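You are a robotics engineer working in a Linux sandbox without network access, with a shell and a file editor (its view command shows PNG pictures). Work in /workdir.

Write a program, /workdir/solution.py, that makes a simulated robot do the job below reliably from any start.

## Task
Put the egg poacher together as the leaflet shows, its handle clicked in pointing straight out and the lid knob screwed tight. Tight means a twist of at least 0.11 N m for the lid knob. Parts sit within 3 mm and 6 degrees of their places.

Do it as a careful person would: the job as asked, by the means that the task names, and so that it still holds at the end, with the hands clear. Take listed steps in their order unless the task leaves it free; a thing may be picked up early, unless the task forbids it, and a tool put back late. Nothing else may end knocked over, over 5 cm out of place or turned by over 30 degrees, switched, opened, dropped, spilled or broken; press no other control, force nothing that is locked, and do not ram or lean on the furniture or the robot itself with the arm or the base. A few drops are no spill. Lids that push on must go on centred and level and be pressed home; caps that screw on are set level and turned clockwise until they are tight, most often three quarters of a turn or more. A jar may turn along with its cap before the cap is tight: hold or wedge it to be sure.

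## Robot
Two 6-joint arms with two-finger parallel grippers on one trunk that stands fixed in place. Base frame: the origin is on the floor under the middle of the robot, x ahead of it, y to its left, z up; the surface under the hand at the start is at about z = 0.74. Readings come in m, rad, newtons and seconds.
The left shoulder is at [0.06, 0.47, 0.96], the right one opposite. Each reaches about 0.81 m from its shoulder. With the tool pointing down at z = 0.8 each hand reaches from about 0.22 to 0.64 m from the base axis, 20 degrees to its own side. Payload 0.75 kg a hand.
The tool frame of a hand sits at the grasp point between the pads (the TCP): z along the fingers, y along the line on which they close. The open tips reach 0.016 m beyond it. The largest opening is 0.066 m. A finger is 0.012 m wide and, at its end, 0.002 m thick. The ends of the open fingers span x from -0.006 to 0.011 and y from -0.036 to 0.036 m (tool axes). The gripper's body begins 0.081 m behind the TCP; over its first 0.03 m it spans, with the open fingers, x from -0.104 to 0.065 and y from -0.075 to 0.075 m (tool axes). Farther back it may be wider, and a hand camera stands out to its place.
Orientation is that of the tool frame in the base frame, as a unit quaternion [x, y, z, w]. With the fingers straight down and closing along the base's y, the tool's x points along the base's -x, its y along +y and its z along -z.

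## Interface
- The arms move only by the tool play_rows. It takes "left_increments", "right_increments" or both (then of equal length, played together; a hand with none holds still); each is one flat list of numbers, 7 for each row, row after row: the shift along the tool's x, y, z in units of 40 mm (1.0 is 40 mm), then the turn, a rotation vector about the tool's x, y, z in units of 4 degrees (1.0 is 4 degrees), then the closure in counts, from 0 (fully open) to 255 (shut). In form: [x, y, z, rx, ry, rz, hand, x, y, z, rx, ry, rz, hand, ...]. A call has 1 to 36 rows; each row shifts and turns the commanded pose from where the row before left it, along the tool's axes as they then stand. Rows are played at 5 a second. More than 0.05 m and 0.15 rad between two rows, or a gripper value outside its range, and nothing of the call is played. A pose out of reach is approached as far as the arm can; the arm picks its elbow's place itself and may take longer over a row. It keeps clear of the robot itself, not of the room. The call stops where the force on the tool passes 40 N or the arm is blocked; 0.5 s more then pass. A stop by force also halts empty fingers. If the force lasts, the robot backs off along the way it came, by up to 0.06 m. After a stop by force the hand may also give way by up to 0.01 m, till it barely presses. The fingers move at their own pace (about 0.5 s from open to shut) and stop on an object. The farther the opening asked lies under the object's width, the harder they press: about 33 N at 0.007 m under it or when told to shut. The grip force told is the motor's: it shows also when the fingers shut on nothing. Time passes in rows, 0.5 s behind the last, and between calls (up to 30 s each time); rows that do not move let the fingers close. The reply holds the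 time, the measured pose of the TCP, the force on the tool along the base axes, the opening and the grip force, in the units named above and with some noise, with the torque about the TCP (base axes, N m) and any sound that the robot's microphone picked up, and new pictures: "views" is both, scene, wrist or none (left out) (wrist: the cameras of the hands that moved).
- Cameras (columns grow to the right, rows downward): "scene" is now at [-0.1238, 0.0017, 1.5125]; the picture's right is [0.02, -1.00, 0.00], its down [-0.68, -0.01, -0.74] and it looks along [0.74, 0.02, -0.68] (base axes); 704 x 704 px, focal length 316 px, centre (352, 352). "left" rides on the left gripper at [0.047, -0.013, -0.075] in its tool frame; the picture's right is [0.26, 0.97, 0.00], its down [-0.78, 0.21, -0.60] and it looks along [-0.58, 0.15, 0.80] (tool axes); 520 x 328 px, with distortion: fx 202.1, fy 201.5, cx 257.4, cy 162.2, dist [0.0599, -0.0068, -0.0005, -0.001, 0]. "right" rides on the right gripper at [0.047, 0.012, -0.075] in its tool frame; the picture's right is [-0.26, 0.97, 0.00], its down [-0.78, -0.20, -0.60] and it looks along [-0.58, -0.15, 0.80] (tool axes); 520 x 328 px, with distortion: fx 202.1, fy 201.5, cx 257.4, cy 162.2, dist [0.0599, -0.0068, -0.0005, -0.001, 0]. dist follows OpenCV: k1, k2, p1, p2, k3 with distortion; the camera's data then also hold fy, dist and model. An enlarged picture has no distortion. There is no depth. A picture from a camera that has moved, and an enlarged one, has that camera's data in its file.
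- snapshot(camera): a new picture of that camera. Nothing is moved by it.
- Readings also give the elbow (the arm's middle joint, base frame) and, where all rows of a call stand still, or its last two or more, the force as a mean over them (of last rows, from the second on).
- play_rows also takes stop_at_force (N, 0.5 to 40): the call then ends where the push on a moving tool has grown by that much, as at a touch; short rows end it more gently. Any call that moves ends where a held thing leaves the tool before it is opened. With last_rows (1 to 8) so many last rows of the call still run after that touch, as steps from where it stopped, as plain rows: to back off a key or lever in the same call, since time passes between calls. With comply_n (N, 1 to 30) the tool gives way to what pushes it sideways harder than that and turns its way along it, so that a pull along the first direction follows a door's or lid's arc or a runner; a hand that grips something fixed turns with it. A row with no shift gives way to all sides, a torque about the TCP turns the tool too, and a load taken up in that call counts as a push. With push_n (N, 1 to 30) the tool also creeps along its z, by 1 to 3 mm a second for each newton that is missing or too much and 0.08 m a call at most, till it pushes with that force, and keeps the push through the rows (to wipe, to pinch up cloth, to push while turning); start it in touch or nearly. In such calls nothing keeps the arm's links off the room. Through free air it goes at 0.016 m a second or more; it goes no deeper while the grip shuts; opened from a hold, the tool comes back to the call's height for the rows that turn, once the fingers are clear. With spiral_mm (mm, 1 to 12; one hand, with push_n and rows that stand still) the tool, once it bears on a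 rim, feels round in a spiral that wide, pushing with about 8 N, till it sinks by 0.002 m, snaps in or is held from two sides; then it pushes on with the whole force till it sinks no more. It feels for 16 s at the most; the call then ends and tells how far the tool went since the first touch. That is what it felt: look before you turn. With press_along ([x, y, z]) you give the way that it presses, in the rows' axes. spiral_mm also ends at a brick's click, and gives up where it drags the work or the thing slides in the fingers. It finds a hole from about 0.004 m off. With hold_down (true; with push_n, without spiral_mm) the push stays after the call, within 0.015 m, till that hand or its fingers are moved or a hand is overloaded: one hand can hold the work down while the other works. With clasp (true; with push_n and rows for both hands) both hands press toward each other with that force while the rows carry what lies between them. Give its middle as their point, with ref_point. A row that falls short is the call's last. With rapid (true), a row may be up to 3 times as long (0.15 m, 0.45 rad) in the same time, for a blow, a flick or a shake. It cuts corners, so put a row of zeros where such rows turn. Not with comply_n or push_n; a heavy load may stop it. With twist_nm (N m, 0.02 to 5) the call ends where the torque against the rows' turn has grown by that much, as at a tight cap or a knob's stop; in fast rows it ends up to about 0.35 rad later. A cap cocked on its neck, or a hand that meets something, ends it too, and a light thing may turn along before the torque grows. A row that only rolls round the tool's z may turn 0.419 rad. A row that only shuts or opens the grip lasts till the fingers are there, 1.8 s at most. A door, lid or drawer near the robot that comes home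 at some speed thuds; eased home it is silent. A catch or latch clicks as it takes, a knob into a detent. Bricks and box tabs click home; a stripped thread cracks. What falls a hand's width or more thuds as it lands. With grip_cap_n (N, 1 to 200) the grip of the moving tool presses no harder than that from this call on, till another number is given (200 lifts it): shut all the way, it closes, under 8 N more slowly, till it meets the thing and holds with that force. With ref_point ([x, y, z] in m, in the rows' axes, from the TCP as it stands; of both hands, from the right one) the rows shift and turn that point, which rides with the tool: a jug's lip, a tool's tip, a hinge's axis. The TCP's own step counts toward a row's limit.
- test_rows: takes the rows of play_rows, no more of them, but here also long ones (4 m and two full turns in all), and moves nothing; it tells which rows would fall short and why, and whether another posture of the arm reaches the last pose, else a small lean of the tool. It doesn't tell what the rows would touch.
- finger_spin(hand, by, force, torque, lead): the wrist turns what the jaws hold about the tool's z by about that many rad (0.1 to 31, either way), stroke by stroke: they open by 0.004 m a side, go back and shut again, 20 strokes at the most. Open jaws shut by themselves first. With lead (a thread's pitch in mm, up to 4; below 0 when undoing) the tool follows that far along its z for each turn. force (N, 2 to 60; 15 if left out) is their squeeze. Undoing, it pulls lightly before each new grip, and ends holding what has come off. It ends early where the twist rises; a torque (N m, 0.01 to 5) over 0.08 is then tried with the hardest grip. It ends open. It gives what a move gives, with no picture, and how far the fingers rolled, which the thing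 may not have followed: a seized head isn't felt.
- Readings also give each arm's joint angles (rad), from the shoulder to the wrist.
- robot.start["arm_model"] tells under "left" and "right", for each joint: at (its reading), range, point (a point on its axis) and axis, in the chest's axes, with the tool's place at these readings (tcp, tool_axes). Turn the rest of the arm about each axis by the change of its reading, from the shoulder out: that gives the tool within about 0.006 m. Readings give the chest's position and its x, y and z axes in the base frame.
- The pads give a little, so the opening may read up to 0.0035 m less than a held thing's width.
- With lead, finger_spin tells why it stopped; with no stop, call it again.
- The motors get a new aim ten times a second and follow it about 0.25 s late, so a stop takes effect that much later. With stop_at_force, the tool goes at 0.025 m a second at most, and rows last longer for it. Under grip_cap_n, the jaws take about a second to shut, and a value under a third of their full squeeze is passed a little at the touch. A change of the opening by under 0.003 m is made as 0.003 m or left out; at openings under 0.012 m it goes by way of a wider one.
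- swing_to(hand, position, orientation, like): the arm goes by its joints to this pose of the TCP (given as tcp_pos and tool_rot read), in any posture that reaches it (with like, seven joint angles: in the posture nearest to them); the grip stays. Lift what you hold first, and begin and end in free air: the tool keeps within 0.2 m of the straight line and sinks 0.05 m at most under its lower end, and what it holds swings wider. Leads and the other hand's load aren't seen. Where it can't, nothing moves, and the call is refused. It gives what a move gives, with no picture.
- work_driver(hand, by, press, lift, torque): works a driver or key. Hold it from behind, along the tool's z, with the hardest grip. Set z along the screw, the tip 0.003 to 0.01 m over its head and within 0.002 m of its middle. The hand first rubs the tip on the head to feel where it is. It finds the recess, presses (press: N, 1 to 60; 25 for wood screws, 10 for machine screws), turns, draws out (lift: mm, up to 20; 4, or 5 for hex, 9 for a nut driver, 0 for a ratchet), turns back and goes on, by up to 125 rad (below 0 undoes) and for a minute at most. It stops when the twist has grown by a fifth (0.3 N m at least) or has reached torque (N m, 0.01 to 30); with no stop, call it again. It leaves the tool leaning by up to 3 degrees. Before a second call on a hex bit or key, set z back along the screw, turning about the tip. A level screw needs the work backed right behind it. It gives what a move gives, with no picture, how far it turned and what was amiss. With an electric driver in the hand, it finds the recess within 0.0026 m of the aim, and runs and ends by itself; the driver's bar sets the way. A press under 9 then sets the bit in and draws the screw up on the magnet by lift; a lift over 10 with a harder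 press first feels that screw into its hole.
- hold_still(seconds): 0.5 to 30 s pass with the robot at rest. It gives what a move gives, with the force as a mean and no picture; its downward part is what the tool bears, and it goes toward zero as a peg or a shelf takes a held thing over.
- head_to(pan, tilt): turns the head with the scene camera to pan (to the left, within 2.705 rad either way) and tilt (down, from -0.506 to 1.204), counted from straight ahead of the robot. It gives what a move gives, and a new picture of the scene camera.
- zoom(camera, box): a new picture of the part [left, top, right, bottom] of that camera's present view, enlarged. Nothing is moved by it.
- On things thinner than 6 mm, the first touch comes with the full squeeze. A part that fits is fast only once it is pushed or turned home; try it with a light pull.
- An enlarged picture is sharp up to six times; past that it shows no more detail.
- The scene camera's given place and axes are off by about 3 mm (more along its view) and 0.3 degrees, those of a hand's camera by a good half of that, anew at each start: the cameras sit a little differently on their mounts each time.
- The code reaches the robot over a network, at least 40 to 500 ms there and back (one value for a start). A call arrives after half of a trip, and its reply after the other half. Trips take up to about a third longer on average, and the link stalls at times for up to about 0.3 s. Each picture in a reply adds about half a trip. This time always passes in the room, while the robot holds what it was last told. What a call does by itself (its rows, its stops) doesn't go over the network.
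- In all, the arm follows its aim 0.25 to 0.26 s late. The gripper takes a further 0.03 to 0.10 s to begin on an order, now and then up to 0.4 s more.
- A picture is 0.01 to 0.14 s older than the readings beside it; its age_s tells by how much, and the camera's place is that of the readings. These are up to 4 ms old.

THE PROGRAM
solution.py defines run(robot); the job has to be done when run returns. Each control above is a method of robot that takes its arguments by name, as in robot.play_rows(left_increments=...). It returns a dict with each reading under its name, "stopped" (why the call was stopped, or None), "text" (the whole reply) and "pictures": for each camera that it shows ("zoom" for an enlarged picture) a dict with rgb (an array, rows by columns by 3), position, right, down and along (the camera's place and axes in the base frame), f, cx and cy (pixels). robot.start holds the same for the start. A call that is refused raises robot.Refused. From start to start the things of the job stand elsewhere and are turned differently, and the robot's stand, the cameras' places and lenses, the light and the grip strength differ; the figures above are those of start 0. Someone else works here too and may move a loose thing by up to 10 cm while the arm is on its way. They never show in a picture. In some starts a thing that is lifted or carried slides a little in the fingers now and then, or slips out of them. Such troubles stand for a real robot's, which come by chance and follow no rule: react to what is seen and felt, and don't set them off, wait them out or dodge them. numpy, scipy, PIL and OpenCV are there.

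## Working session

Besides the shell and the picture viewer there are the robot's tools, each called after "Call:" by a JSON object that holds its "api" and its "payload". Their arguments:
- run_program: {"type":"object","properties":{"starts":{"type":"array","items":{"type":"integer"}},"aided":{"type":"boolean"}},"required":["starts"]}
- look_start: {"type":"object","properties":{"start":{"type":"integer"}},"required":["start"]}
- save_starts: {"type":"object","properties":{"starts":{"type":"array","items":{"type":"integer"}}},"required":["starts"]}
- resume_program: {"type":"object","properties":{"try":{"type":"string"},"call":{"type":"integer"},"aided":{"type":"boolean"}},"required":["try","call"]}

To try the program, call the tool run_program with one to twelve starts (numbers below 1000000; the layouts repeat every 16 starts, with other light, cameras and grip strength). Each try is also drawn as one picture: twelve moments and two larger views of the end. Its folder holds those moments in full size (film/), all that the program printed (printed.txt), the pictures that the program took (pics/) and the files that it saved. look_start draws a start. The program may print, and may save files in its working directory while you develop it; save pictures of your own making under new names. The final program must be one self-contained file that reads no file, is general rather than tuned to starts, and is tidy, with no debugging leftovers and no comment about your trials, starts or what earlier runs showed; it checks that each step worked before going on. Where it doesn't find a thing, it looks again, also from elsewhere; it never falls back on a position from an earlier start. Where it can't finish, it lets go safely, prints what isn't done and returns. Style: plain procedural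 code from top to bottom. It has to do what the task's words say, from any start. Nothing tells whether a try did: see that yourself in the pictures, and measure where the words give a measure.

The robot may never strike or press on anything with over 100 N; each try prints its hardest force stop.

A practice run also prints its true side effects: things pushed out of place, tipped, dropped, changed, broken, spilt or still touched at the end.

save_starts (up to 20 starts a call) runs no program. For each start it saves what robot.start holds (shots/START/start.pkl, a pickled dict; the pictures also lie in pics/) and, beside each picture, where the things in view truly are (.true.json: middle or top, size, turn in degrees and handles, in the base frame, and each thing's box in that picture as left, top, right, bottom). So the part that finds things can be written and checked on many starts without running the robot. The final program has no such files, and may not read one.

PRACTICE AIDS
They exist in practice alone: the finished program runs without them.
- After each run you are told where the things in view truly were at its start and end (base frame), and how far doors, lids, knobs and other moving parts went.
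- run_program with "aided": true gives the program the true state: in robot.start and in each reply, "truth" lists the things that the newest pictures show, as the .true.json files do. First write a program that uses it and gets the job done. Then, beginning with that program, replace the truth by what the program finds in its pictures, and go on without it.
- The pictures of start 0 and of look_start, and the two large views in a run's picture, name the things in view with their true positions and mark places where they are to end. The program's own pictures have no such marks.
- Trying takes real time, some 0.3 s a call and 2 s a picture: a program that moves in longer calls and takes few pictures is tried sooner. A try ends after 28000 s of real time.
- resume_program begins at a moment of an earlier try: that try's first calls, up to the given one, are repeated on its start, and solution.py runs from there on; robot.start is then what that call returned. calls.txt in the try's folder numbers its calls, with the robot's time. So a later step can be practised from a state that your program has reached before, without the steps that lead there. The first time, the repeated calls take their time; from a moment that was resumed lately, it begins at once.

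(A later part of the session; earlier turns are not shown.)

```bash
cd /workdir && cat src/e_arms.py src/f_plans.py
```

```text
# ---------------------------------------------------------------- the arms

DOWN = spin(180, [0, 1, 0])
REACH = 0.592
OPEN = 66 * MM
LEAN_PLAY = np.radians(2.5) ** 2 * np.eye(2)
PADS = np.array([4, 0, 10]) * MM
PARKED = {"left": frame([0.22, 0.55, 1.05]) @ DOWN, "right": frame([0.22, -0.58, 1.05]) @ DOWN}


class Mishap(Exception):
    """A step has not gone as it should."""


def act(job, control, **arguments):
    job.now = getattr(job.robot, control)(**arguments)
    job.snapped |= "heard: snap" in job.now["text"]
    return job.now


def read_pose(job, hand):
    return frame(job.now[hand + "_tcp_pos"], Rotation.from_quat(job.now[hand + "_tool_rot"]).as_rotvec())


def arm_of(hand, T):
    """From the shoulder to the wrist, for one or many poses of the tool."""
    return T[..., :3, 3] - 0.2 * T[..., :3, 2] - SHOULDER[hand]


def bearing(hand, T):
    arm = arm_of(hand, T)
    return np.degrees(np.arctan2(arm[..., 1], arm[..., 0]))


def roll_of(hand, T):
    """About how far the wrist's last joint is turned, in degrees."""
    return wrap(bearing(hand, T) - yaw_of(T @ DOWN))


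def slopes(hand, T):
    """How steeply, in rad, the line from the shoulder to the wrist rises, and how steeply the forearm does."""
    arm = arm_of(hand, T)
    line = np.arcsin(unit(arm)[2])
    return line, line - np.arccos(min(np.linalg.norm(arm) / 0.606, 1))


def lean_axes(hand, T):
    """The two axes round which the hand leans from where it is read: the wrist's hinge and the forearm."""
    out, slope = heading(bearing(hand, T)), slopes(hand, T)[1]
    return np.c_[np.cross(UP, out), np.cos(slope) * out + np.sin(slope) * UP]


def true_pose(job, hand, read):
    return moved(read, turn=lean_axes(hand, read) @ job.lean[hand])


def tool(job, hand):
    return true_pose(job, hand, read_pose(job, hand))


def within_reach(hand, T, reach=REACH):
    """A pose of the tool, leant outward as far as the arm needs to get there."""
    for _ in range(80):
        if np.linalg.norm(arm_of(hand, T)) <= reach:
            break
        T = moved(T, turn=np.radians(0.5) * unit(np.cross(T[:3, 2], arm_of(hand, T))))
    return T


def to_read(job, hand, T):
    """What the readings say when the tool truly is at T."""
    return within_reach(hand, moved(T, turn=-lean_axes(hand, T) @ job.lean[hand]))


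def play(job, hand, steps, **options):
    """Plays steps (shift and turn in the tool's axes) with the hand's present grip."""
    grip = round(255 * (1 - job.opening[hand] / OPEN))
    rows = [[*step[:3] / 0.04, *np.degrees(step[3:]) / 4, grip] for step in np.array(steps, float)]
    for first in range(0, len(rows), 36):
        flat = [float(value) for row in rows[first:first + 36] for value in row]
        if act(job, "play_rows", views="none", **{hand + "_increments": flat}, **options)["stopped"]:
            return job.now["stopped"]
    return None


def path(hand, start, end, pace):
    """The poses of the rows on a straight line. The wrist unwinds the way that keeps it within its range, and the
    rows are shorter where the arm is nearly stretched and the elbow would have to whip round."""
    twist = yaw_of(within(start, end))
    unwound = roll_of(hand, end) - roll_of(hand, start) - wrap(bearing(hand, end) - bearing(hand, start))
    twist += 360 * round((unwound - twist) / 360)
    swing, shift = gap(np.eye(4), within(start, end) @ spin(-twist))[3:], end[:3, 3] - start[:3, 3]

    def poses(shares):
        return np.array([moved(start @ frame(rotvec=s * swing) @ spin(s * twist), s * shift) for s in shares])

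    shares = np.linspace(0, 1, 21)
    bend = np.arccos(np.minimum(np.linalg.norm(arm_of(hand, poses(shares)), axis=1) / 0.606, 0.99))
    even = max(np.linalg.norm(shift) / pace, np.hypot(np.linalg.norm(swing), np.radians(twist)) / 0.11, 0.01) / 20
    rows = np.r_[0, np.cumsum(np.maximum(np.abs(np.diff(np.log(bend))) / 0.08, even))]
    return poses(np.interp(np.linspace(0, rows[-1], 2 + int(rows[-1]))[1:], rows, shares))


def follow(job, hand, goals, pace=25 * MM):
    """Moves the tool from where it is along straight lines through some poses."""
    poses = [read_pose(job, hand)]
    for goal in goals:
        poses += list(path(hand, poses[-1], to_read(job, hand, goal), pace))
    stopped = play(job, hand, [gap(np.eye(4), within(a, b)) for a, b in zip(poses, poses[1:] + poses[-1:])])
    if stopped:
        raise Mishap(f"the {hand} hand was stopped: {stopped}")


def set_fingers(job, hand, opening):
    job.opening[hand] = min(opening, OPEN)
    play(job, hand, np.zeros((4, 6)))
    return job.now[hand + "_opening"]


def rise_to(job, hand, goal):
    """Moves up to a pose, and once more if the soft joints have left the tool far below it."""
    follow(job, hand, [goal], 10 * MM)
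    if tool(job, hand)[2, 3] < goal[2, 3] - 10 * MM:
        follow(job, hand, [goal], 10 * MM)


def slant(hand, T):
    """The line on which to come down to a pose of the tool: from a little farther out, so that the shoulder and the
    elbow both keep turning."""
    return UP + np.clip(-np.tan(slopes(hand, T)).mean(), 0, 0.12) * heading(bearing(hand, T))


def step_down(job, hand, goal):
    """Moves the tool a little way down to a pose. Tells whether something bears it there. The joints' friction shows
    as an upward force too, so the most that has shown in the first stretch of the way down is left out."""
    follow(job, hand, [goal], 8 * MM)
    force, top, free = job.now[hand + "_ft_force"][2], *job.descent[hand]
    if top - tool(job, hand)[2, 3] > 30 * MM and free > -np.inf:
        return force > free + 4
    job.descent[hand] = top, max(free, force)
    return force > 14


def lower(job, hand, goal, way):
    """Comes down onto a pose along a line. The soft joints are true only while none of them turns back, so it
    goes in steps that all lead down, each putting right most of what is left aside. Tells how far off it ends."""
    job.descent[hand] = tool(job, hand)[2, 3], -np.inf
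    for _ in range(24):
        error = gap(true_pose(job, hand, to_read(job, hand, goal)), tool(job, hand))
        height, aside = error[2], error[:3] - error[2] * way / way[2]
        depth = np.clip(0.3 * height, 2.5 * MM, 12 * MM)
        shift, turn = (0.7, 0.2) if height < 15 * MM else (0.9, 0.8)
        if height < 1.2 * MM or step_down(job, hand, moved(tool(job, hand), -shift * aside - depth * way / way[2],
                                                           -turn * error[3:])):
            break
    return gap(goal, tool(job, hand))[:3]


def sink(job, hand, most):
    """Lets the tool go on down, by so much at most. Tells whether it has come to be borne."""
    floor, way = tool(job, hand)[2, 3] - most, slant(hand, tool(job, hand))
    for _ in range(10 + int(most / (2 * MM))):
        if step_down(job, hand, moved(tool(job, hand), -2.5 * MM * way)):
            return True
        if tool(job, hand)[2, 3] < floor:
            break
    return False


def posts_at(part, T):
    """The room that a part takes up at a pose, as upright posts (x, y, top, r) in the base frame."""
    tops, feet = carry(T, part.posts[:, :3]), carry(T, part.posts[:, :3] * [1, 1, 0])
    top = np.maximum(tops[:, 2], feet[:, 2]) + part.posts[:, 3] * np.sin(np.radians(tilt_of(T)))
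    return np.c_[(tops + feet)[:, :2] / 2, top, part.posts[:, 3]]


def posts_round(job, *but):
    """The posts of everything on the table but some parts."""
    return np.vstack([posts_at(BOARD, job.board)]
                     + [posts_at(PARTS[name], T) for name, T in job.places.items() if name not in but])


def travel(job, hand, goal, pace=25 * MM):
    """Takes the tool, and what it holds, up, across and down to a pose, just clear of all that stands on the way."""
    here, name = tool(job, hand), job.held[hand]
    load = np.vstack([FINGERTIPS.points] + ([carry(job.grasp[hand], PARTS[name].points)] if name else []))
    hang = max(-(load @ T[2, :3]).min() for T in (here, *path(hand, here, goal, pace)))
    posts, line = posts_round(job, name), np.linspace(here[:2, 3], goal[:2, 3], 20)
    apart = np.linalg.norm(posts[:, None, :2] - line, axis=2).min(1) - posts[:, 3]
    level = posts[apart < 0.06 + np.linalg.norm(load, axis=1).max(), 2].max(initial=BOARD_TOP) + hang + 30 * MM
    follow(job, hand, [moved(T, max(level - T[2, 3], 0) * UP) for T in (here, goal)] + [goal], pace)


def park(job, hand):
    if np.linalg.norm(gap(tool(job, hand), PARKED[hand])[:3]) > 0.04:
        here = tool(job, hand)
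        follow(job, hand, [moved(here, max(0.95 - here[2, 3], 0) * UP), PARKED[hand]], 35 * MM)
        job.lean_spread[hand] += LEAN_PLAY


# ---------------------------------------------------------------- the hands' cameras

def camera_frame(pic):
    axes = np.c_[pic["right"], pic["down"], pic["along"]]
    return frame(pic["position"], Rotation.from_matrix(axes).as_rotvec())


def measure_mount(job, hand, pic):
    """Notes where the camera is said to sit on the hand, and where the open fingertips in its picture show it to."""
    pic, read = prepare(pic), read_pose(job, hand)
    job.lens[hand] = {key: pic[key] for key in ("f", "cx", "cy")}
    job.mount_told[hand] = within(read, camera_frame(pic))
    tips = locate(pic, FINGERTIPS, [read], 4 * MM, loose(2, 0.15, 0.15))
    job.mount[hand] = within(tips.pose if tips.score > FAIR else read, camera_frame(pic))


def place_camera(job, hand, pic):
    pic["tool"] = true_pose(job, hand, pic["read"])
    pic["right"], pic["down"], pic["along"], pic["position"] = (pic["tool"] @ job.mount[hand])[:3].T


def hand_picture(job, hand, points=None):
    """A picture from a hand's camera, enlarged round some points if they are given and close together. It holds the
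    camera's and the tool's true poses, and leaves out the fingers."""
    box = np.array([0, 0, 520, 328])
    if points is not None:
        lens = {**job.lens[hand], "read": read_pose(job, hand)}
        place_camera(job, hand, lens)
        pixels = np.clip(project(lens, points), box[:2], box[2:])
        half = np.maximum((np.ptp(pixels, axis=0) / 2 + 12) / box[2:], 0.17).max() * box[2:]
        middle = np.clip((pixels.min(0) + pixels.max(0)) / 2, half, box[2:] - half)
        box = np.r_[middle - half, middle + half] if half[0] < 210 else box
    if box[2] - box[0] < 520:
        pic = prepare(job.robot.zoom(camera=hand, box=[float(v) for v in box])["pictures"]["zoom"])
    else:
        pic = prepare(job.robot.snapshot(camera=hand)["pictures"][hand])
    pic["read"] = camera_frame(pic) @ np.linalg.inv(job.mount_told[hand])
    place_camera(job, hand, pic)
    for side in (1, -1):
        corners = (np.array(FINGER_HULL) * MM + [0, job.now[hand + "_opening"] / 2, 0]) * [1, side, 1]
        blot(pic, pic["free"], carry(pic["tool"], np.vstack([np.linspace(a, b, 8) for a in corners for b in corners])))
    return pic


def learn_lean(job, hand, pic, fit, known, doubt):
    """Corrects the hand's lean by how a part of known tilt (within doubt, in rad) shows in its picture."""
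    axes = lean_axes(hand, pic["read"])[:2]
    spread = job.lean_spread[hand] + np.radians(0.4) ** 2 * np.eye(2)
    gain = spread @ axes.T @ np.linalg.inv(axes @ spread @ axes.T + 4 * fit.spread[3:5, 3:5] + doubt ** 2 * np.eye(2))
    job.lean[hand] = job.lean[hand] + gain @ np.cross(fit.pose[:3, 2], known[:3, 2])[:2]
    job.lean_spread[hand] = spread - gain @ axes @ spread
    seen = within(pic["tool"], fit.pose)
    place_camera(job, hand, pic)
    return pic["tool"] @ seen


def core_of(part, T):
    """The points of a part that matter most for gripping it or fitting it."""
    return carry(T, part.points[part.points[:, 0] < 45 * MM] if part is HANDLE else part.points)


def sight(job, hand, name, finely=False):
    """Measures a part's place with a hand's camera, which also tells how the hand leans.
    A fitted part is found along with the pan and the rest, and then measured by itself.
    A standing cup keeps about the turn that the scene camera has shown, for its tab hardly shows from above."""
    pic = hand_picture(job, hand, core_of(PARTS[name], job.places[name]) if finely else None)
    whole = "pan" if name in job.seated else name
    part, known = assembly(job, pic) if whole == "pan" else PARTS[whole], job.places[whole]
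    covers = covers_of(job, whole, job.seated if whole == "pan" else ())
    level = tilt_of(known) < 0.5
    turn = 1 if level and part is CUP else 4
    while True:
        unsure = job.lean_spread[hand].trace() > np.radians(2) ** 2
        leans = np.radians(grid(3.5, 3.5, 3.5).reshape(-1, 3)) if unsure else np.zeros((1, 3))
        guesses = [moved(moved(pic["tool"], turn=lean) @ within(pic["tool"], known), up * MM * UP)
                   for lean in leans for up in range(-12, 13, 4)]
        spread = loose(8, 3 if unsure or not level else 1.5, turn, 4)
        fit = locate(pic, part, guesses, 20 * MM, spread, covers, 16 if unsure else 7)
        if unsure or fit.score > 0.58:
            break
        job.lean_spread[hand] += LEAN_PLAY
    if part.radius < 50 * MM and turn > 1 and not finely:
        fit = best_turn(pic, part, fit, spread, covers)
    if fit.score < 0.42:
        raise Mishap(f"the {name} is not where it was")
    T = fit.pose
    if part is not HANDLE and part is not KNOB:
        T = learn_lean(job, hand, pic, fit, known, (0.25 if level else 1.5) * MM / part.radius)
    if level:
        T = levelled(refine(pic, part, T, levelled(T), loose(3, 0.15, 0.75 * turn), covers, (3, 2, 2)).pose)
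    put(job, whole, T)
    if whole == "pan" and job.seated:
        single_out(job, pic, name)


def sight_load(job, hand):
    """Measures how the held part sits in the fingers. The pads square it up, so it can mainly pivot and slide.
    The farther a fit has it slid, the better that fit must be, for other parts' edges show through the lid.
    A cup held by its tab's edges can swivel too; its turn is that which puts the hidden tab between the pads."""
    name = job.held[hand]
    pic = hand_picture(job, hand, core_of(PARTS[name], tool(job, hand) @ job.grasp[hand]))
    axes, T = pic["tool"][:3, :3], pic["tool"] @ job.grasp[hand]
    pads = carry(pic["tool"], PADS)
    mapping = np.block([[axes, np.cross(axes.T, T[:3, 3] - pads).T], [np.zeros((3, 3)), axes]])
    spread = mapping @ np.diag(np.r_[np.array([2, 0.5, 2]) * MM, np.radians([0.7, 2.5, 1.5])] ** 2) @ mapping.T
    fit = refine(pic, PARTS[name], T, T, spread)
    for pivots, margin in (((-5, 0, 5), 1.1), (range(-30, 31, 5), 1.25)):
        if fit.score < SURE:
            slid = [pic["tool"] @ frame(PADS + down * MM * UP) @ spin(pivot, [0, 1, 0]) @ frame(-PADS) @ job.grasp[hand]
                    for down in range(-12, 13, 3) for pivot in pivots]
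            other = locate(pic, PARTS[name], slid, 6 * MM, spread, keep=8)
            slide = abs(gap(T, other.pose)[:3] @ axes[:, 2])
            fit = other if merit(other) > (margin + slide / (14 * MM)) * merit(fit) else fit
    if fit.score < 0.35:
        raise Mishap(f"the {name} does not show in the {hand} hand")
    by_tab_edges = name in CUPS and 12 * MM < job.now[hand + "_opening"] < 18 * MM
    swivelled = [within(pic["tool"], fit.pose) @ spin(a) for a in (np.arange(-15, 15, 0.5) if by_tab_edges else [0])]
    job.grasp[hand] = min(swivelled, key=lambda grasp: abs(carry(grasp, TAB * MM)[1]))


# ---------------------------------------------------------------- choosing grips and places

HANDLE_SEAT = frame(np.array([117.3, 0, 22.6]) * MM)
FROM_BELOW = (-150, -135, -120, 120, 135, 150)
GRIPPER = np.array([(x, y, z) for z, xs, ys in [(16, (-2, 10), (0, 2)), (6, (-4, 12), (0, 6)), (-4, (-5, 13), (0, 10)),
                                                (-14, (-7, 4, 15), (0, 14)), (-28, (-12, 3, 18), (0, 20)),
                                                (-42, (-17, 2, 21), (0, 26)), (-81, (-104, -50, 10, 65), (-10, 42))]
                    for x in xs for y in ys]) * MM


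def grips(name):
    """The ways to take a part: the tool's poses in the part's frame, the part's width there and each way's cost."""
    part, tilts = PARTS[name], range(-10, 46, 5)
    if part is PAN:
        ways = [(100 * heading(a) + 53 * UP, a + turn, tilt, 3, 0)
                for a in range(30, 331, 10) for turn in (90, -90) for tilt in range(0, 31, 10)]
    elif part is HANDLE:
        ways = [((2, 0, 24), 180, tilt, 22.5, 0) for tilt in range(-30, 31, 10)]
    elif part is CUP:
        ways = [(TAB, a, tilt, 3.2 if a % 180 else 16, 0 if a % 180 else 3)
                for a in (0, 90, 180, 270) for tilt in range(-30, 31, 5)]
        ways += [(28 * heading(a) + 25 * UP, a + turn, tilt, 6.5, 12)
                 for a in range(60, 301, 30) for turn in (90, -90) for tilt in (-15, 0, 15)]
        ways += [(13 * UP, a, tilt, 50.5, 0) for a in range(0, 360, 15) for tilt in FROM_BELOW]
    elif part is KNOB:
        ways = [(16 * UP - 4 * heading(a) * (abs(tilt) < 40), a, tilt, 41, 0)
                for a in range(15, 360, 30) for tilt in (*range(-60, 61, 15), *FROM_BELOW)]
    else:
        height, width = (20, 18) if part is INSERT else (48, 28)
        ways = [((0, 0, height), a, tilt, width, 0) for a in range(0, 360, 15) for tilt in tilts]
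    poses = [frame(np.array(point) * MM) @ spin(turn) @ spin(-tilt, [0, 1, 0]) @ DOWN @ frame(-PADS)
             for point, turn, tilt, _, _ in ways]
    return np.array(poses), np.array([way[3] for way in ways]) * MM, np.array([way[4] for way in ways])


def strain(job, hand, poses, openings, posts):
    """How awkward each pose of the tool is: too far, too near, leaning, twisted or close to things."""
    arm = arm_of(hand, poses) + 35 * MM * UP
    far = np.linalg.norm(arm, axis=-1) + 0.2 * job.lean[hand][0]
    cost = (np.maximum(far - 0.575, 0) / (7 * MM)) ** 2 + (np.maximum(0.2 - np.hypot(*arm.T[:2]).T, 0) / 0.01) ** 2
    roll = np.abs(roll_of(hand, poses))
    cost += ((180 - tilt_of(poses)) / 20) ** 2 + (roll / 150) ** 2 + (np.maximum(roll - 150, 0) / 3) ** 2
    for side in (1, -1):
        hull = (GRIPPER + np.asarray(openings)[..., None, None] * [0, 0.5, 0]) * [1, side, 1]
        points = hull @ np.swapaxes(poses[..., :3, :3], -1, -2) + poses[..., None, :3, 3]
        clear = points[..., 2] - surface_under(job, points)
        for x, y, top, radius in posts:
            beside = np.hypot(points[..., 0] - x, points[..., 1] - y) - radius
            clear = np.minimum(clear, np.maximum(beside, points[..., 2] - top))
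        cost += (np.maximum(6 * MM - clear.min(-1), 0) / (1.5 * MM)) ** 2
    return cost


def seats(job, name):
    """The poses in which a part is assembled as the leaflet shows, all equally good."""
    pan = job.places["pan"]
    if name == "handle":
        return np.array([pan @ HANDLE_SEAT])
    if name == "insert":
        return np.array([pan @ frame(42.5 * MM * UP) @ spin(a) for a in range(0, 360, 90)])
    if name in CUPS:
        holes = [job.places["insert"] @ spin(a) @ frame([52 * MM, 0, -22 * MM]) for a in range(45, 360, 90)]
        filled = [job.places[cup][:3, 3] for cup in CUPS if cup in job.seated and cup != name]
        return np.array([T for T in holes if all(np.linalg.norm(T[:3, 3] - point) > 0.03 for point in filled)])
    base = pan @ frame(51 * MM * UP) if name == "lid" else job.places["lid"] @ frame(55 * MM * UP)
    return np.array([base @ spin(a) for a in range(0, 360, 15)])


def obstacles(job, name, T):
    """The posts that the fingers must keep off when a part is at T. Over the pan, the pan itself is not one."""
    x, y, z = (T - job.places["pan"])[:3, 3]
    over_pan = np.hypot(x, y) < (0.125 if z > 15 * MM else 0.09)
    return posts_round(job, name, *(["pan", *job.seated] if over_pan else []))


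def choose_grip(job, hand, name, goals, upright=False, here=None):
    """The easiest way for a hand to take a part, from its place or from here, to one of the goals: its cost, the
    tool's pose in the part's frame, the part's width in the fingers and the goal. Upright asks for the tool to be
    along the part's axis. The pan is best drawn by that side of its rim which goes ahead."""
    poses, widths, costs = grips(name)
    here, openings = job.places[name] if here is None else here, widths + 14 * MM
    costs = costs + strain(job, hand, here @ poses, openings, obstacles(job, name, here))
    costs = costs + upright * 100 * (180 - tilt_of(poses))
    if name == "pan":
        costs = costs - 4 * unit(poses[:, :2, 3]) @ unit(within(here, goals[0])[:2, 3])
    best = np.argsort(costs)[:40]
    ends = strain(job, hand, goals[:, None] @ poses[best], openings[best], obstacles(job, name, goals[0]))
    turning = (wrap(yaw_of(goals) - yaw_of(here)) / 120) ** 2
    total = costs[best] + ends + turning[:, None]
    goal, way = np.unravel_index(total.argmin(), total.shape)
    return SimpleNamespace(cost=total.min(), pose=poses[best[way]], width=widths[best[way]], goal=goals[goal])


def room(own, shifts, posts):
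    """The least distance in plan between some posts, moved by each of the shifts, and other posts."""
    apart = own[:, None, :2] + shifts[:, None, None, :2] - posts[:, :2]
    return (np.linalg.norm(apart, axis=-1) - own[:, None, 3] - posts[:, 3]).min((1, 2))


def from_shoulder(hand, points):
    return np.linalg.norm((points - SHOULDER[hand])[..., :2], axis=-1)


def crowding(job, name, room_to):
    """What the things round about add to the cost of some choices, and for each part whether it is to be cleared
    away for them. room_to gives each choice's distance to the posts of a thing."""
    cost, in_the_way = 1000 * (room_to("board", posts_at(BOARD, job.board)) < 8 * MM), {}
    for other, T in job.places.items():
        if other != name and not (name == "pan" and other in job.seated):
            small = PARTS[other].radius < 50 * MM and other not in job.seated
            clearing = 5 if small and PARTS[name].radius > 50 * MM else 25 if name == "pan" else np.inf
            wanted = (30 if name != "pan" else 24 if small else 14) * MM
            tight = (np.maximum(wanted - room_to(other, posts_at(PARTS[other], T)), 0) / (2 * MM)) ** 2
            cost, in_the_way[other] = cost + np.minimum(tight, clearing), tight > clearing
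    return cost, in_the_way


def work_spot(job):
    """Where on the board the right hand can work on the pan from above: the pan's pose there, the parts to be
    cleared away first, and the room to be kept free for it. It stays where it is unless much is gained."""
    pan = job.places["pan"]
    shifts = grid(0.25, 0.25, 4 * MM).reshape(-1, 3)
    far, way = from_shoulder("right", pan[:3, 3] + shifts), np.linalg.norm(shifts, axis=1)
    fit = (inside_board(job, pan[:3, 3] + shifts) > 72 * MM) & (far < 0.56) & (way > 15 * MM) | (way == 0)
    shifts, far, way = shifts[fit], far[fit], way[fit]
    body, handle = posts_at(PAN, pan), posts_at(HANDLE, pan @ HANDLE_SEAT)

    def room_to(other, posts):
        passing = np.min([room(body, share * shifts, posts) for share in (0.25, 0.5, 0.75, 1)], axis=0)
        passing[way == 0] = 1
        if other == "handle":
            return np.minimum(passing, room(body, shifts, posts[:1]) - 14 * MM)
        if other == "board":
            return passing
        return np.minimum(passing, room(handle, shifts, posts) - (other == "lid") * 8 * MM)

    cost, in_the_way = crowding(job, "pan", room_to)
    drawing = (way > 0) * (6 + 5 * job.shifts["pan"])
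    best = np.argmin(cost + (np.maximum(far - 0.495, 0) / 0.012) ** 2 + 20 * way + drawing)
    shift = np.r_[shifts[best], 0]
    kept_free = np.vstack([body + share * shift for share in (0, 0.5, 1)] + [handle + shift])
    return moved(pan, shifts[best]), [other for other in in_the_way if in_the_way[other][best]], kept_free


def righted(T):
    """The turn in which to put down a part that lies as T. One that is upside down can only be laid on its side."""
    return moved(T, -T[:3, 3], np.radians(85) * unit(np.cross(T[:3, 2], UP))) if tilt_of(T) > 110 else np.eye(4)


def free_spot(job, hand, name, kept_free=()):
    """Where a hand can stand a part within the right hand's reach: the part's poses there and the small parts to be
    cleared away first."""
    part, here = PARTS[name], carry(job.places[name], PARTS[name].middle)
    big = part.radius > 50 * MM
    spots = (WORK_AREA + grid(0.26, 0.55, 8 * MM)).reshape(-1, 3)
    edge = inside_board(job, spots)
    flat = (edge > (45 if big else 30) * MM) | (edge < -part.radius - 10 * MM)
    spots = spots[flat & (spots[:, 0] > 0.265 + part.radius) & (spots[:, 1] > -0.56)]
    own = np.array([[0, 0, 0, part.radius]])
    easy, scale = (0.58, 0.028) if big else (0.52, 0.015)
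    cost = 8 * np.linalg.norm(spots - here, axis=1)
    for arm in {hand, "right"}:
        far = from_shoulder(arm, spots)
        cost += (np.maximum(far - easy, 0) / scale) ** 2 + (np.maximum(0.28 - far, 0) / 0.01) ** 2
    if len(kept_free):
        cost += (np.maximum(32 * MM - room(own, spots, kept_free), 0) / (2 * MM)) ** 2
    tight, in_the_way = crowding(job, name, lambda other, posts: room(own, spots, posts))
    best = np.argmin(cost + tight)
    level, turned = float(surface_under(job, spots[best])), righted(job.places[name])
    goals = np.array([resting(part, spin(a) @ turned, spots[best], level) for a in range(0, 360, 15)])
    return goals, [other for other in in_the_way if in_the_way[other][best]]
```

```bash
cd /workdir && cat src/g_handling.py src/h_steps.py
```

```text
# ---------------------------------------------------------------- taking and placing

def way_in(hand, T):
    """The slant, kept to the gap between the fingers."""
    return unit(slant(hand, T) - T[2, 1] * T[:3, 1])


def take_hold(job, hand, name, goals, upright=False):
    """Looks at a part from close by and grips it in a way that suits one of the goals. Tells which goal."""
    job.opening[hand] = OPEN
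    job.touched.add(name)
    job.misses[name] += 1
    for _ in range(3):
        grip, assumed = choose_grip(job, hand, name, goals, upright), job.places[name]
        if tilt_of(assumed @ grip.pose) < 110:
            raise Mishap(f"the {name} cannot be taken as it lies")
        travel(job, hand, assumed @ grip.pose @ frame(-65 * MM * UP))
        sight(job, hand, name)
        if np.linalg.norm(gap(assumed, job.places[name])[3:]) < np.radians(10):
            break
    T = job.places[name] @ grip.pose
    follow(job, hand, [moved(T, 40 * MM * unit(way_in(hand, T) - T[:3, 2]))], 10 * MM)
    sight(job, hand, name, finely=True)
    T = job.places[name] @ grip.pose
    set_fingers(job, hand, grip.width + 16 * MM)
    for height in (45 * MM, 60 * MM, None):
        if np.linalg.norm(lower(job, hand, T, way_in(hand, T))) < 3.8 * MM:
            break
        if height is None:
            raise Mishap(f"the {hand} hand does not get down to the {name}")
        rise_to(job, hand, moved(T, height * way_in(hand, T)))
        sight(job, hand, name, finely=True)
        T = job.places[name] @ grip.pose
    opening = set_fingers(job, hand, 0.0)
    if not max(grip.width - 5.5 * MM, 1.5 * MM) < opening < grip.width + (9 if name == "pan" else 2.5) * MM:
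        raise Mishap(f"the {hand} hand has missed the {name}")
    job.held[hand], job.misses[name] = name, 0
    job.grasp[hand] = frame(within(tool(job, hand), T)[:3, 3] * [1, 0, 1]) @ np.linalg.inv(grip.pose)
    return grip.goal


def pick_up(job, hand, name, goals, upright=False):
    goal = take_hold(job, hand, name, goals, upright)
    T = tool(job, hand)
    outward = heading(bearing(hand, T))
    follow(job, hand, [within_reach(hand, moved(T, 35 * MM * UP + 4 * MM * outward), 0.582)], 10 * MM)
    rise_to(job, hand, within_reach(hand, moved(T, 60 * MM * UP - 4 * MM * outward), 0.572))
    sight_load(job, hand)
    return goal


def holding(job, hand, T):
    """The tool's pose that puts what it holds at T."""
    return T @ np.linalg.inv(job.grasp[hand])


def let_go(job, hand):
    """Opens the fingers a little and draws them up and away."""
    name, T = job.held[hand], tool(job, hand)
    if name:
        job.places[name], job.held[hand] = T @ job.grasp[hand], None
    follow(job, hand, [moved(T, 5 * MM * UP)])
    set_fingers(job, hand, job.now[hand + "_opening"] + 16 * MM)
    out = moved(T, 40 * MM * way_in(hand, T))
    follow(job, hand, [out, moved(out, 30 * MM * UP)], 10 * MM)
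    job.opening[hand] = OPEN


def set_down(job, hand, goal):
    """Stands what a hand holds on the table."""
    way = slant(hand, holding(job, hand, goal))
    travel(job, hand, moved(holding(job, hand, goal), 55 * MM * way))
    with suppress(Mishap):
        sight_load(job, hand)
    lower(job, hand, moved(holding(job, hand, goal), 8 * MM * way), way)
    sink(job, hand, 24 * MM)
    let_go(job, hand)


def shift(job, name, kept_free=()):
    """Stands a part where the right hand can easily take it, or first clears that place. A cup whose turn has come
    is stood so that it can be taken to a hole as it is."""
    choices = []
    for hand in ("right", "left"):
        goals, crowd = free_spot(job, hand, name, kept_free)
        if name in CUPS and "insert" in job.seated and tilt_of(goals[0]) < 1:
            onward = np.array([choose_grip(job, "right", name, seats(job, name), here=goal).cost for goal in goals])
            goals = goals[onward < onward.min() + 1.5]
        choices.append((choose_grip(job, hand, name, goals).cost, hand, goals, crowd))
    _, hand, goals, crowd = min(choices)
    if crowd:
        shift(job, crowd[0], posts_at(PARTS[name], goals[0]))
    else:
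        set_down(job, hand, pick_up(job, hand, name, goals))


def draw_pan(job, goal):
    """Slides the pan over the board by its rim."""
    take_hold(job, "right", "pan", goal[None])
    job.shifts["pan"] += 1
    way = gap(job.places["pan"], goal)[:3] * [1, 1, 0]
    end = moved(tool(job, "right"), way)
    count = 1 + int(np.linalg.norm(way) / (30 * MM))
    for k in range(count):
        follow(job, "right", [moved(end, way * ((k + 1) / count - 1))], 8 * MM)
    let_go(job, "right")


# ---------------------------------------------------------------- the leaflet's steps

# How far over its seat a part meets the seat's rim, and how far over it the part has surely gone past that rim.
RIM = {"handle": 12.4 * MM, "insert": 15.5 * MM, **dict.fromkeys(CUPS, 20 * MM), "lid": 7 * MM, "knob": 11 * MM}
PAST_RIM = {"handle": 9.5 * MM, "insert": 4 * MM, **dict.fromkeys(CUPS, 7 * MM), "lid": 3.5 * MM, "knob": 8 * MM}
THREAD = 4 * 360


def look_at_seat(job, name, T):
    """Measures the place of what a part goes onto. The empty hand looks from nearly the posture T in which it will
    come back with the part, so that the arm's errors cancel, but drawn back so far that its camera sees the whole.
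    A picture tells depth poorly, so the height of what the pan stands on counts as well."""
    base = base_of(name)
    back = unit(T[:3, 0] * [1, 1, 0])
    view = moved(T, 60 * MM * UP + np.clip((job.places[base][:3, 3] - T[:3, 3]) @ back + 55 * MM, 0, 80 * MM) * back)
    travel(job, "right", moved(view, 30 * MM * UP))
    sight(job, "right", base)
    follow(job, "right", [view], 10 * MM)
    sight(job, "right", base)
    pan = job.places["pan"]
    put(job, "pan", moved(pan, 0.4 * (surface_under(job, pan[:3, 3]) - pan[2, 3]) * UP))


def fetch(job, name):
    """Picks a part up with the right hand, having looked at its seat. Tells the seat. The knob's is turned so that
    the wrist comes back as it stood for the look."""
    base, upright = base_of(name), name == "knob"
    grip = choose_grip(job, "right", name, seats(job, name), upright)
    seat = within(job.places[base], grip.goal)
    look_at_seat(job, name, grip.goal @ grip.pose)
    seat, lean = job.places[base] @ seat, job.lean["right"]
    pick_up(job, "right", name, seat[None], upright)
    job.lean["right"] = lean
    return seat @ spin(upright * yaw_of(within(holding(job, "right", seat) @ DOWN, grip.goal @ grip.pose @ DOWN)))


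def load_pose(job):
    return tool(job, "right") @ job.grasp["right"]


def spot_pan(job, radius):
    """The pan's close-up and its fit, within radius of where the last survey found it, and the pose that the held
    part would have in that picture if the arm were true."""
    last = job.surveyed["pan"][0]
    pic = close_up(job, carry(last, [0.04, 0, 0.04]))
    load = last @ within(job.places["pan"], load_pose(job))
    covers = [(PARTS[job.held["right"]], load)]
    return pic, locate(pic, assembly(job, pic, GROUPS["pan"]), [last], radius, loose(5, 0.05, 2, 0.1), covers), load


def twist_of_insert(job, pic, pan, load):
    """By how many degrees the scene camera shows the held insert to be turned farther than the hand takes it to be."""
    guesses = [moved(load, rise * MM * UP) @ spin(a) for rise in (-6, 0, 6) for a in range(-8, 9, 4)]
    fit = locate(pic, INSERT, guesses, 10 * MM, loose(4, 2, 3), keep=9)
    return np.degrees(gap(load, fit.pose)[5] - gap(job.surveyed["pan"][0], pan.pose)[5]) if fit.score > 0.4 else 0.0


def miss(job, seat):
    """How far beside its seat the scene camera shows the held part to be as it rests on the seat's rim, and where it
    shows the pan."""
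    name = job.held["right"]
    pic, pan, load = spot_pan(job, 20 * MM)
    base, seat = (pan.pose @ within(job.places["pan"], T) for T in (job.places[base_of(name)], seat))
    load[2, 3] = min(load[2, 3], seat[2, 3] + RIM[name])
    radius, covers = (18 * MM, []) if name == "knob" else (8 * MM, [(PARTS[base_of(name)], base)])
    fit = locate(pic, PARTS[name], [load], radius, loose(4, 1, 1, 0.3), covers)
    return np.clip(gap(seat, fit.pose)[:3] * [1, 1, 0], -20 * MM, 20 * MM), pan.pose


def press(job, force, steps, **options):
    """Plays steps while the right hand presses straight down."""
    down = [float(v) for v in -read_pose(job, "right")[2, :3]]
    return play(job, "right", steps, push_n=force, press_along=down, **options)


def roll(degrees, rows):
    """Steps that turn the tool about its own axis, clockwise as seen from behind it."""
    return np.tile([0, 0, 0, 0, 0, np.radians(degrees) / rows], (rows, 1))


def is_in(job, seat):
    """Whether the held part has gone past its seat's rim all round. It may have slid in the fingers, so it looks."""
    name = job.held["right"]
    if name in ("insert", "lid") or load_pose(job)[2, 3] - seat[2, 3] > PAST_RIM[name]:
        sight_load(job, "right")
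    cocked = name in ("insert", "lid") and tilt_of(load_pose(job)) > (2.5 if name == "lid" else 6)
    return load_pose(job)[2, 3] - seat[2, 3] < PAST_RIM[name] and not cocked


def is_astray(job, seat):
    """Whether the held part is the knob and lies so far beside the lid's stud that it may sink past it."""
    return job.held["right"] == "knob" and np.linalg.norm(miss(job, seat)[0]) > 7 * MM


def free_knob(job):
    """Turns the held knob back and draws it straight up, so that it leaves the lid even if it has taken its thread."""
    play(job, "right", roll(-60, 10))
    rise_to(job, "right", moved(tool(job, "right"), 30 * MM * UP))


def put_on(job, name):
    """Fetches a part and brings it down into its seat. Where it catches on the rim, it feels for the opening or
    tries again with a better aim, which follows the pan if that is nudged. Tells the seat."""
    seat = aim = fetch(job, name)
    pan, above = job.surveyed["pan"][0], (RIM[name] + 4 * MM) * UP
    for attempt in range(5):
        way = slant("right", holding(job, "right", aim))
        (rise_to if attempt else travel)(job, "right", moved(holding(job, "right", aim), above + 60 * MM * way))
        pic, seen, load = spot_pan(job, (20 if attempt else 6) * MM)
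        nudge = seen.pose @ within(job.places["pan"], seat) - pan @ within(job.places["pan"], seat)
        if seen.score < 0.35 or np.linalg.norm(nudge[:2, 3]) > (10 if attempt else 3) * MM:
            raise Mishap("the pan has been moved")
        if attempt:
            aim, pan = moved(aim, nudge[:3, 3] * [1, 1, 0]), seen.pose
        elif name == "insert":
            back = spin(-twist_of_insert(job, pic, seen, load))
            put(job, "pan", job.places["pan"] @ back)
            seat = aim = seat @ back
        sight_load(job, "right")
        short = lower(job, "right", moved(holding(job, "right", aim), above), way)
        if np.linalg.norm(short[:2]) > 1.5 * MM and attempt < 2:
            continue
        sink(job, "right", RIM[name] + 12 * MM)
        for feeling in ({}, {"spiral_mm": 5}):
            if name in ("handle", "knob") and not is_in(job, seat) and not is_astray(job, seat):
                press(job, 7, np.zeros((6, 6)), **feeling)
        if is_in(job, seat) and not is_astray(job, seat):
            return seat
        off, pan = miss(job, seat)
        aim = moved(seat, gap(seat, load_pose(job))[:3] * [1, 1, 0] - off)
        if name == "knob":
            free_knob(job)
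    raise Mishap(f"the {name} does not go into its seat")


def note_seated(job, name, seat):
    job.held["right"], job.places[name] = None, seat
    job.seated.append(name)


def straighten_handle(job):
    """Swings the handle about its peg till it points straight out, for the pan may have turned as the peg went in."""
    for _ in range(6):
        pic, pan, load = spot_pan(job, 30 * MM)
        load[2, 3] = pan.pose[2, 3] + HANDLE_SEAT[2, 3] + 2 * MM
        handle = locate(pic, HANDLE, [load @ spin(a) for a in (-3, 0, 3)], 12 * MM, loose(4, 0.7, 2, 0.7))
        if pan.score < 0.35 or handle.score < 0.3:
            break
        skew = skew_of(pan.pose, handle.pose)
        if abs(skew) < 2 or job.snapped:
            return
        play(job, "right", roll(skew, 6))
    raise Mishap("the handle cannot be set straight")


def click_in_handle(job):
    """Sets the handle's peg into the pan's lug and presses, harder each time, till it is heard to snap in.
    The hand eases off before it lets go."""
    job.snapped = False
    seat = put_on(job, "handle")
    straighten_handle(job)
    for force in (14, 20, 25, 30, 30):
        if not job.snapped:
            press(job, force, np.zeros((8, 6)))
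    if not job.snapped:
        raise Mishap("the handle does not click in")
    note_seated(job, "handle", seat)
    for _ in range(4):
        if job.now["right_ft_force"][2] > 11:
            follow(job, "right", [moved(tool(job, "right"), 5 * MM * UP)])
    let_go(job, "right")


def turn_to_square(job):
    """By how many degrees the fitted insert has to be turned for its holes to stand square to the handle."""
    return wrap(yaw_of(within(job.places["insert"], job.places["pan"])), 90)


def square_insert(job):
    """Takes the fitted insert by its post, eases it off its ledge and turns it, with the cups that it bears, square
    to the handle."""
    turn = turn_to_square(job)
    take_hold(job, "right", "insert", job.places["insert"][None])
    job.held["right"] = None
    follow(job, "right", [moved(tool(job, "right"), 7 * MM * UP)])
    goal = moved(tool(job, "right"), turn=np.radians(turn) * UP)
    for _ in range(8):
        left = gap(tool(job, "right"), goal)[5]
        if np.degrees(left) * np.sign(turn) > 0.5:
            follow(job, "right", [moved(tool(job, "right"), turn=left * UP)])
    put(job, "insert", job.places["insert"] @ spin(turn_to_square(job)))
    set_fingers(job, "right", 34 * MM)
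    let_go(job, "right")


def grip_knob_anew(job, at):
    """Eases off, opens the fingers, stands the hand upright, turns it back by whole lobes to about a roll of the
    wrist, and grips again."""
    sunk = job.places["knob"][2, 3] + 28 * MM - tool(job, "right")[2, 3]
    pressed = (2 if job.now["stopped"] else 6) * MM
    follow(job, "right", [moved(tool(job, "right"), (pressed + np.clip(sunk + 2 * MM, -2 * MM, 5 * MM)) * UP)])
    set_fingers(job, "right", 56 * MM)
    if tilt_of(tool(job, "right") @ DOWN) > 2:
        follow(job, "right", [levelled(tool(job, "right") @ DOWN) @ DOWN])
    play(job, "right", roll(30 * round((at - roll_of("right", tool(job, "right"))) / 30), 12))
    height = tool(job, "right")[2, 3] - job.places["knob"][2, 3]
    if not 36 * MM < set_fingers(job, "right", 0.0) < 44 * MM or not 15 * MM < height < 39 * MM:
        raise Mishap("the right hand has lost its grip on the knob")


def turn_knob(job, force, steps, torque):
    """Turns the gripped knob on while pressing on it. Tells how far it went, and whether the twist stopped it."""
    before = roll_of("right", tool(job, "right"))
    stopped = press(job, force, steps, twist_nm=torque)
    turn = roll_of("right", tool(job, "right")) - before
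    job.turned += turn
    return turn, "torque grew" in (stopped or "")


def tighten_knob(job):
    """Screws the gripped knob down, stroke by stroke, till the twist rises. Then it tightens it slowly, pressing so
    that the lid cannot turn along, till it turns no farther. That counts only at the end of the thread."""
    for count in range(12):
        if count or tilt_of(tool(job, "right") @ DOWN) > 2 or roll_of("right", tool(job, "right")) > 100:
            grip_knob_anew(job, -120)
        stroke = 120 - roll_of("right", tool(job, "right"))
        stopped = turn_knob(job, 4, roll(stroke, min(36, round(stroke / 6.5))), 0.08)[1]
        if stopped and job.turned < THREAD - 90:
            raise Mishap("the knob catches before it is down")
        for _ in range(3 if stopped else 0):
            grip_knob_anew(job, 0)
            press(job, 10, np.zeros((6, 6)))
            turn, stopped = turn_knob(job, 10, roll(36, 36), 0.17)
            if not stopped:
                break
            if turn < 3:
                job.tight = True
                return let_go(job, "right")
    raise Mishap("the knob does not get tight")


def next_step(job):
    """Does the next thing that the leaflet asks for, or that makes way for it."""
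    far = from_shoulder("right", job.places["pan"][:3, 3]) > (0.58 if "lid" in job.seated else 0.56)
    lidded = np.linalg.norm(gap(job.places["pan"], job.places["lid"])[:2]) < 0.1
    askew = "insert" in job.seated and job.squarings < 6 and abs(turn_to_square(job)) > (2.5 if lidded else 1.5)
    job.squarings += askew
    if lidded and "knob" not in job.seated and (far or askew or not all(cup in job.seated for cup in CUPS)):
        job.seated = [name for name in job.seated if name != "lid"]
        return shift(job, "lid")
    if not job.seated or far and not lidded:
        goal, crowd, kept_free = work_spot(job)
        if crowd:
            return shift(job, crowd[0], kept_free)
        if gap(job.places["pan"], goal)[:3].any():
            return draw_pan(job, goal)
    if "knob" in job.seated:
        take_hold(job, "right", "knob", job.places["knob"][None], upright=True)
        job.held["right"] = None
        return tighten_knob(job)
    if askew:
        return square_insert(job)
    name = next(name for name in PARTS if name != "pan" and name not in job.seated)
    choices = [cup for cup in CUPS if cup not in job.seated] if name in CUPS else [name]
    cost, name = min((choose_grip(job, "right", name, seats(job, name), name == "knob").cost, name) for name in choices)
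    if cost > (6.5 if name == "insert" else 10) * (1 + job.shifts[name]):
        job.shifts[name] += 1
        return shift(job, name)
    job.tries[name] += 1
    job.turned = 0.0
    if name == "handle":
        return click_in_handle(job)
    note_seated(job, name, put_on(job, name))
    return tighten_knob(job) if name == "knob" else let_go(job, "right")


def clear_hands(job):
    """Stands what a hand still holds on a free place of the table, and takes the hands up and away."""
    for hand, name in job.held.items():
        if name and name != "pan" and job.now[hand + "_opening"] > 0.3 * MM:
            rise_to(job, hand, moved(tool(job, hand), 50 * MM * UP))
            job.places[name] = tool(job, hand) @ job.grasp[hand]
            goals = free_spot(job, hand, name)[0]
            ends = np.array([holding(job, hand, goal) for goal in goals])
            set_down(job, hand, goals[strain(job, hand, ends, 0.05, posts_round(job, name)).argmin()])
        elif np.linalg.norm(gap(tool(job, hand), PARKED[hand])[:3]) > 0.04:
            let_go(job, hand)


def recover(job):
    """Clears the hands after a mishap. A part that cannot be stood on the table is at last let go where it is."""
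    for attempt in range(4):
        try:
            return clear_hands(job)
        except (Mishap, job.robot.Refused) as mishap:
            print("While clearing the hands:", mishap)
            if attempt > 0:
                job.held = dict.fromkeys(SHOULDER)


def begin(robot):
    job = SimpleNamespace(robot=robot, now=robot.start, places={}, surveyed={}, seated=[], doubted=set(), tight=False,
                          tries=dict.fromkeys(PARTS, 0), shifts=dict.fromkeys(PARTS, 0), misses=dict.fromkeys(PARTS, 0),
                          snapped=False, turned=0.0, squarings=0, touched=set(), mount={}, mount_told={}, lens={},
                          descent={}, grasp={}, held=dict.fromkeys(SHOULDER), opening=dict.fromkeys(SHOULDER, OPEN),
                          lean=dict.fromkeys(SHOULDER, np.zeros(2)),
                          lean_spread=dict.fromkeys(SHOULDER, np.radians(4) ** 2 * np.eye(2)))
    for hand in SHOULDER:
        measure_mount(job, hand, robot.start["pictures"][hand])
    job.scene = act(job, "head_to", pan=-0.1, tilt=0.86)["pictures"]["scene"]
    return job


def run(robot):
    job, mishaps = begin(robot), 0
    for _ in range(80):
        try:
            survey(job)
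            if job.tight:
                break
            next_step(job)
        except (Mishap, robot.Refused) as mishap:
            print("Mishap:", mishap)
            mishaps += 1
            recover(job)
            if mishaps > 20:
                break
    if "insert" in job.seated and abs(turn_to_square(job)) > 5:
        job.doubted.add("insert")
    undone = [f"the {name} is not fitted" for name in PARTS if name != "pan" and name not in job.seated]
    undone += [f"the {name} may not sit right" for name in job.doubted if name in job.seated]
    undone += [] if job.tight else ["the knob is not tight"]
    print("Not done: " + "; ".join(undone) if undone else "The egg poacher is put together.")
```

```bash
cd /workdir && cat x16.py && grep -n "STATE\|PRINT\|draw_pan\|shift\|truth\|TRUE" runs/052_start103/log.txt | head -80 | cut -c1-200; ls runs/052_start103 runs/052_start103/d | head -60
```

```text
_tts = turn_to_square
def turn_to_square(job):
    return _tts(job) + _last.get('bias', 0)
def _all(job, tag):
    job.robot.zoom(camera='scene', box=[100., 100., 600., 600.])
    L('TRUTH', tag, f'measured {_tts(job):.2f}', ' '.join(f"{t['name'].split()[-1]}{t['centre']}y{t['yaw']}t{t['tilt']}" for t in _last.get('truth', [])))
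def _misturn(job, a):
    _last['bias'] = a; square_insert(job); _last['bias'] = 0; job.squarings = 0
    put(job, 'insert', job.places['insert'] @ spin(_tts(job)))
def _go(job, n, until=lambda: False):
    for _ in range(n):
        try:
            survey(job); _all(job, 'step')
            if until(): break
            next_step(job)
        except Mishap as m:
            print(m); recover(job)
_wrap('is_astray', lambda job, st, r, seat: L('astray', r))
def _run(robot):
    robot.start = {**robot.hold_still(seconds=.5), 'pictures': {h: robot.snapshot(camera=h)['pictures'][h] for h in SHOULDER}}
    job = _begin(robot)
    job.places['pan'] = frame([.457, -.106, BOARD_TOP]) @ spin(-88)
    for n in ['handle', 'insert', *CUPS, 'lid', 'knob']:
        job.places[n] = seats(job, n)[0]; job.seated.append(n); job.tries[n] = 1
    job.surveyed['pan'] = job.places['pan'], 0
    _go(job, 16, lambda: job.tight)
    print(job.seated, job.doubted, job.tight)
4:  STATE 4 real 155s
30:> shift lid
85:  STATE 50 real 248s
100:> shift cup 1 
152:  STATE 93 real 325s
165:> shift cup 3 
221:  STATE 139 real 399s
234:> shift cup 4 
288:  STATE 183 real 476s
301:> draw_pan [ 468.1 -172.4  752. ] yaw -83.2 ax [0. 0.]
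334:  STATE 209 real 583s
342:PRINT the pan is not to be seen
345:  STATE 213 real 590s
352:PRINT the pan is not to be seen
355:  STATE 216 real 595s
362:PRINT the pan is not to be seen
365:  STATE 219 real 600s
372:PRINT the pan is not to be seen
375:  STATE 222 real 604s
382:PRINT the pan is not to be seen
385:  STATE 225 real 610s
392:PRINT the pan is not to be seen
395:  STATE 228 real 614s
402:PRINT the pan is not to be seen
405:  STATE 231 real 620s
412:PRINT the pan is not to be seen
415:  STATE 234 real 628s
422:PRINT the pan is not to be seen
425:  STATE 237 real 633s
432:PRINT the pan is not to be seen
435:  STATE 240 real 638s
442:PRINT the pan is not to be seen
444:PRINT ['handle', 'insert', 'cup 2'] set() False
runs/052_start103:
calls.pkl
calls.txt
d
film
film.png
log.txt
pics
printed.txt
solution.py

runs/052_start103/d:
001_sits_knob.jpg
001_sits_knob.pkl
002_sits_lid.jpg
002_sits_lid.pkl
003_sits_cup4.jpg
003_sits_cup4.pkl
004_sits_cup3.jpg
004_sits_cup3.pkl
005_sits_cup2.jpg
005_sits_cup2.pkl
006_sits_cup1.jpg
006_sits_cup1.pkl
007_exam_knob.jpg
007_exam_knob.pkl
008_see_lid.jpg
008_see_lid.pkl
009_see_lid.jpg
009_see_lid.pkl
010_load_lid.jpg
010_load_lid.pkl
011_load_lid.jpg
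011_load_lid.pkl
012_sits_cup3.jpg
012_sits_cup3.pkl
013_sits_cup2.jpg
013_sits_cup2.pkl
014_exam_lid.jpg
014_exam_lid.pkl
015_see_cup1.jpg
015_see_cup1.pkl
016_see_cup1.jpg
016_see_cup1.pkl
017_load_cup1.jpg
017_load_cup1.pkl
018_load_cup1.jpg
018_load_cup1.pkl
019_sits_cup2.jpg
019_sits_cup2.pkl
020_exam_cup1.jpg
020_exam_cup1.pkl
021_see_cup3.jpg
021_see_cup3.pkl
022_see_cup3.jpg
022_see_cup3.pkl
023_see_cup3.jpg
023_see_cup3.pkl
024_load_cup3.jpg
024_load_cup3.pkl
```

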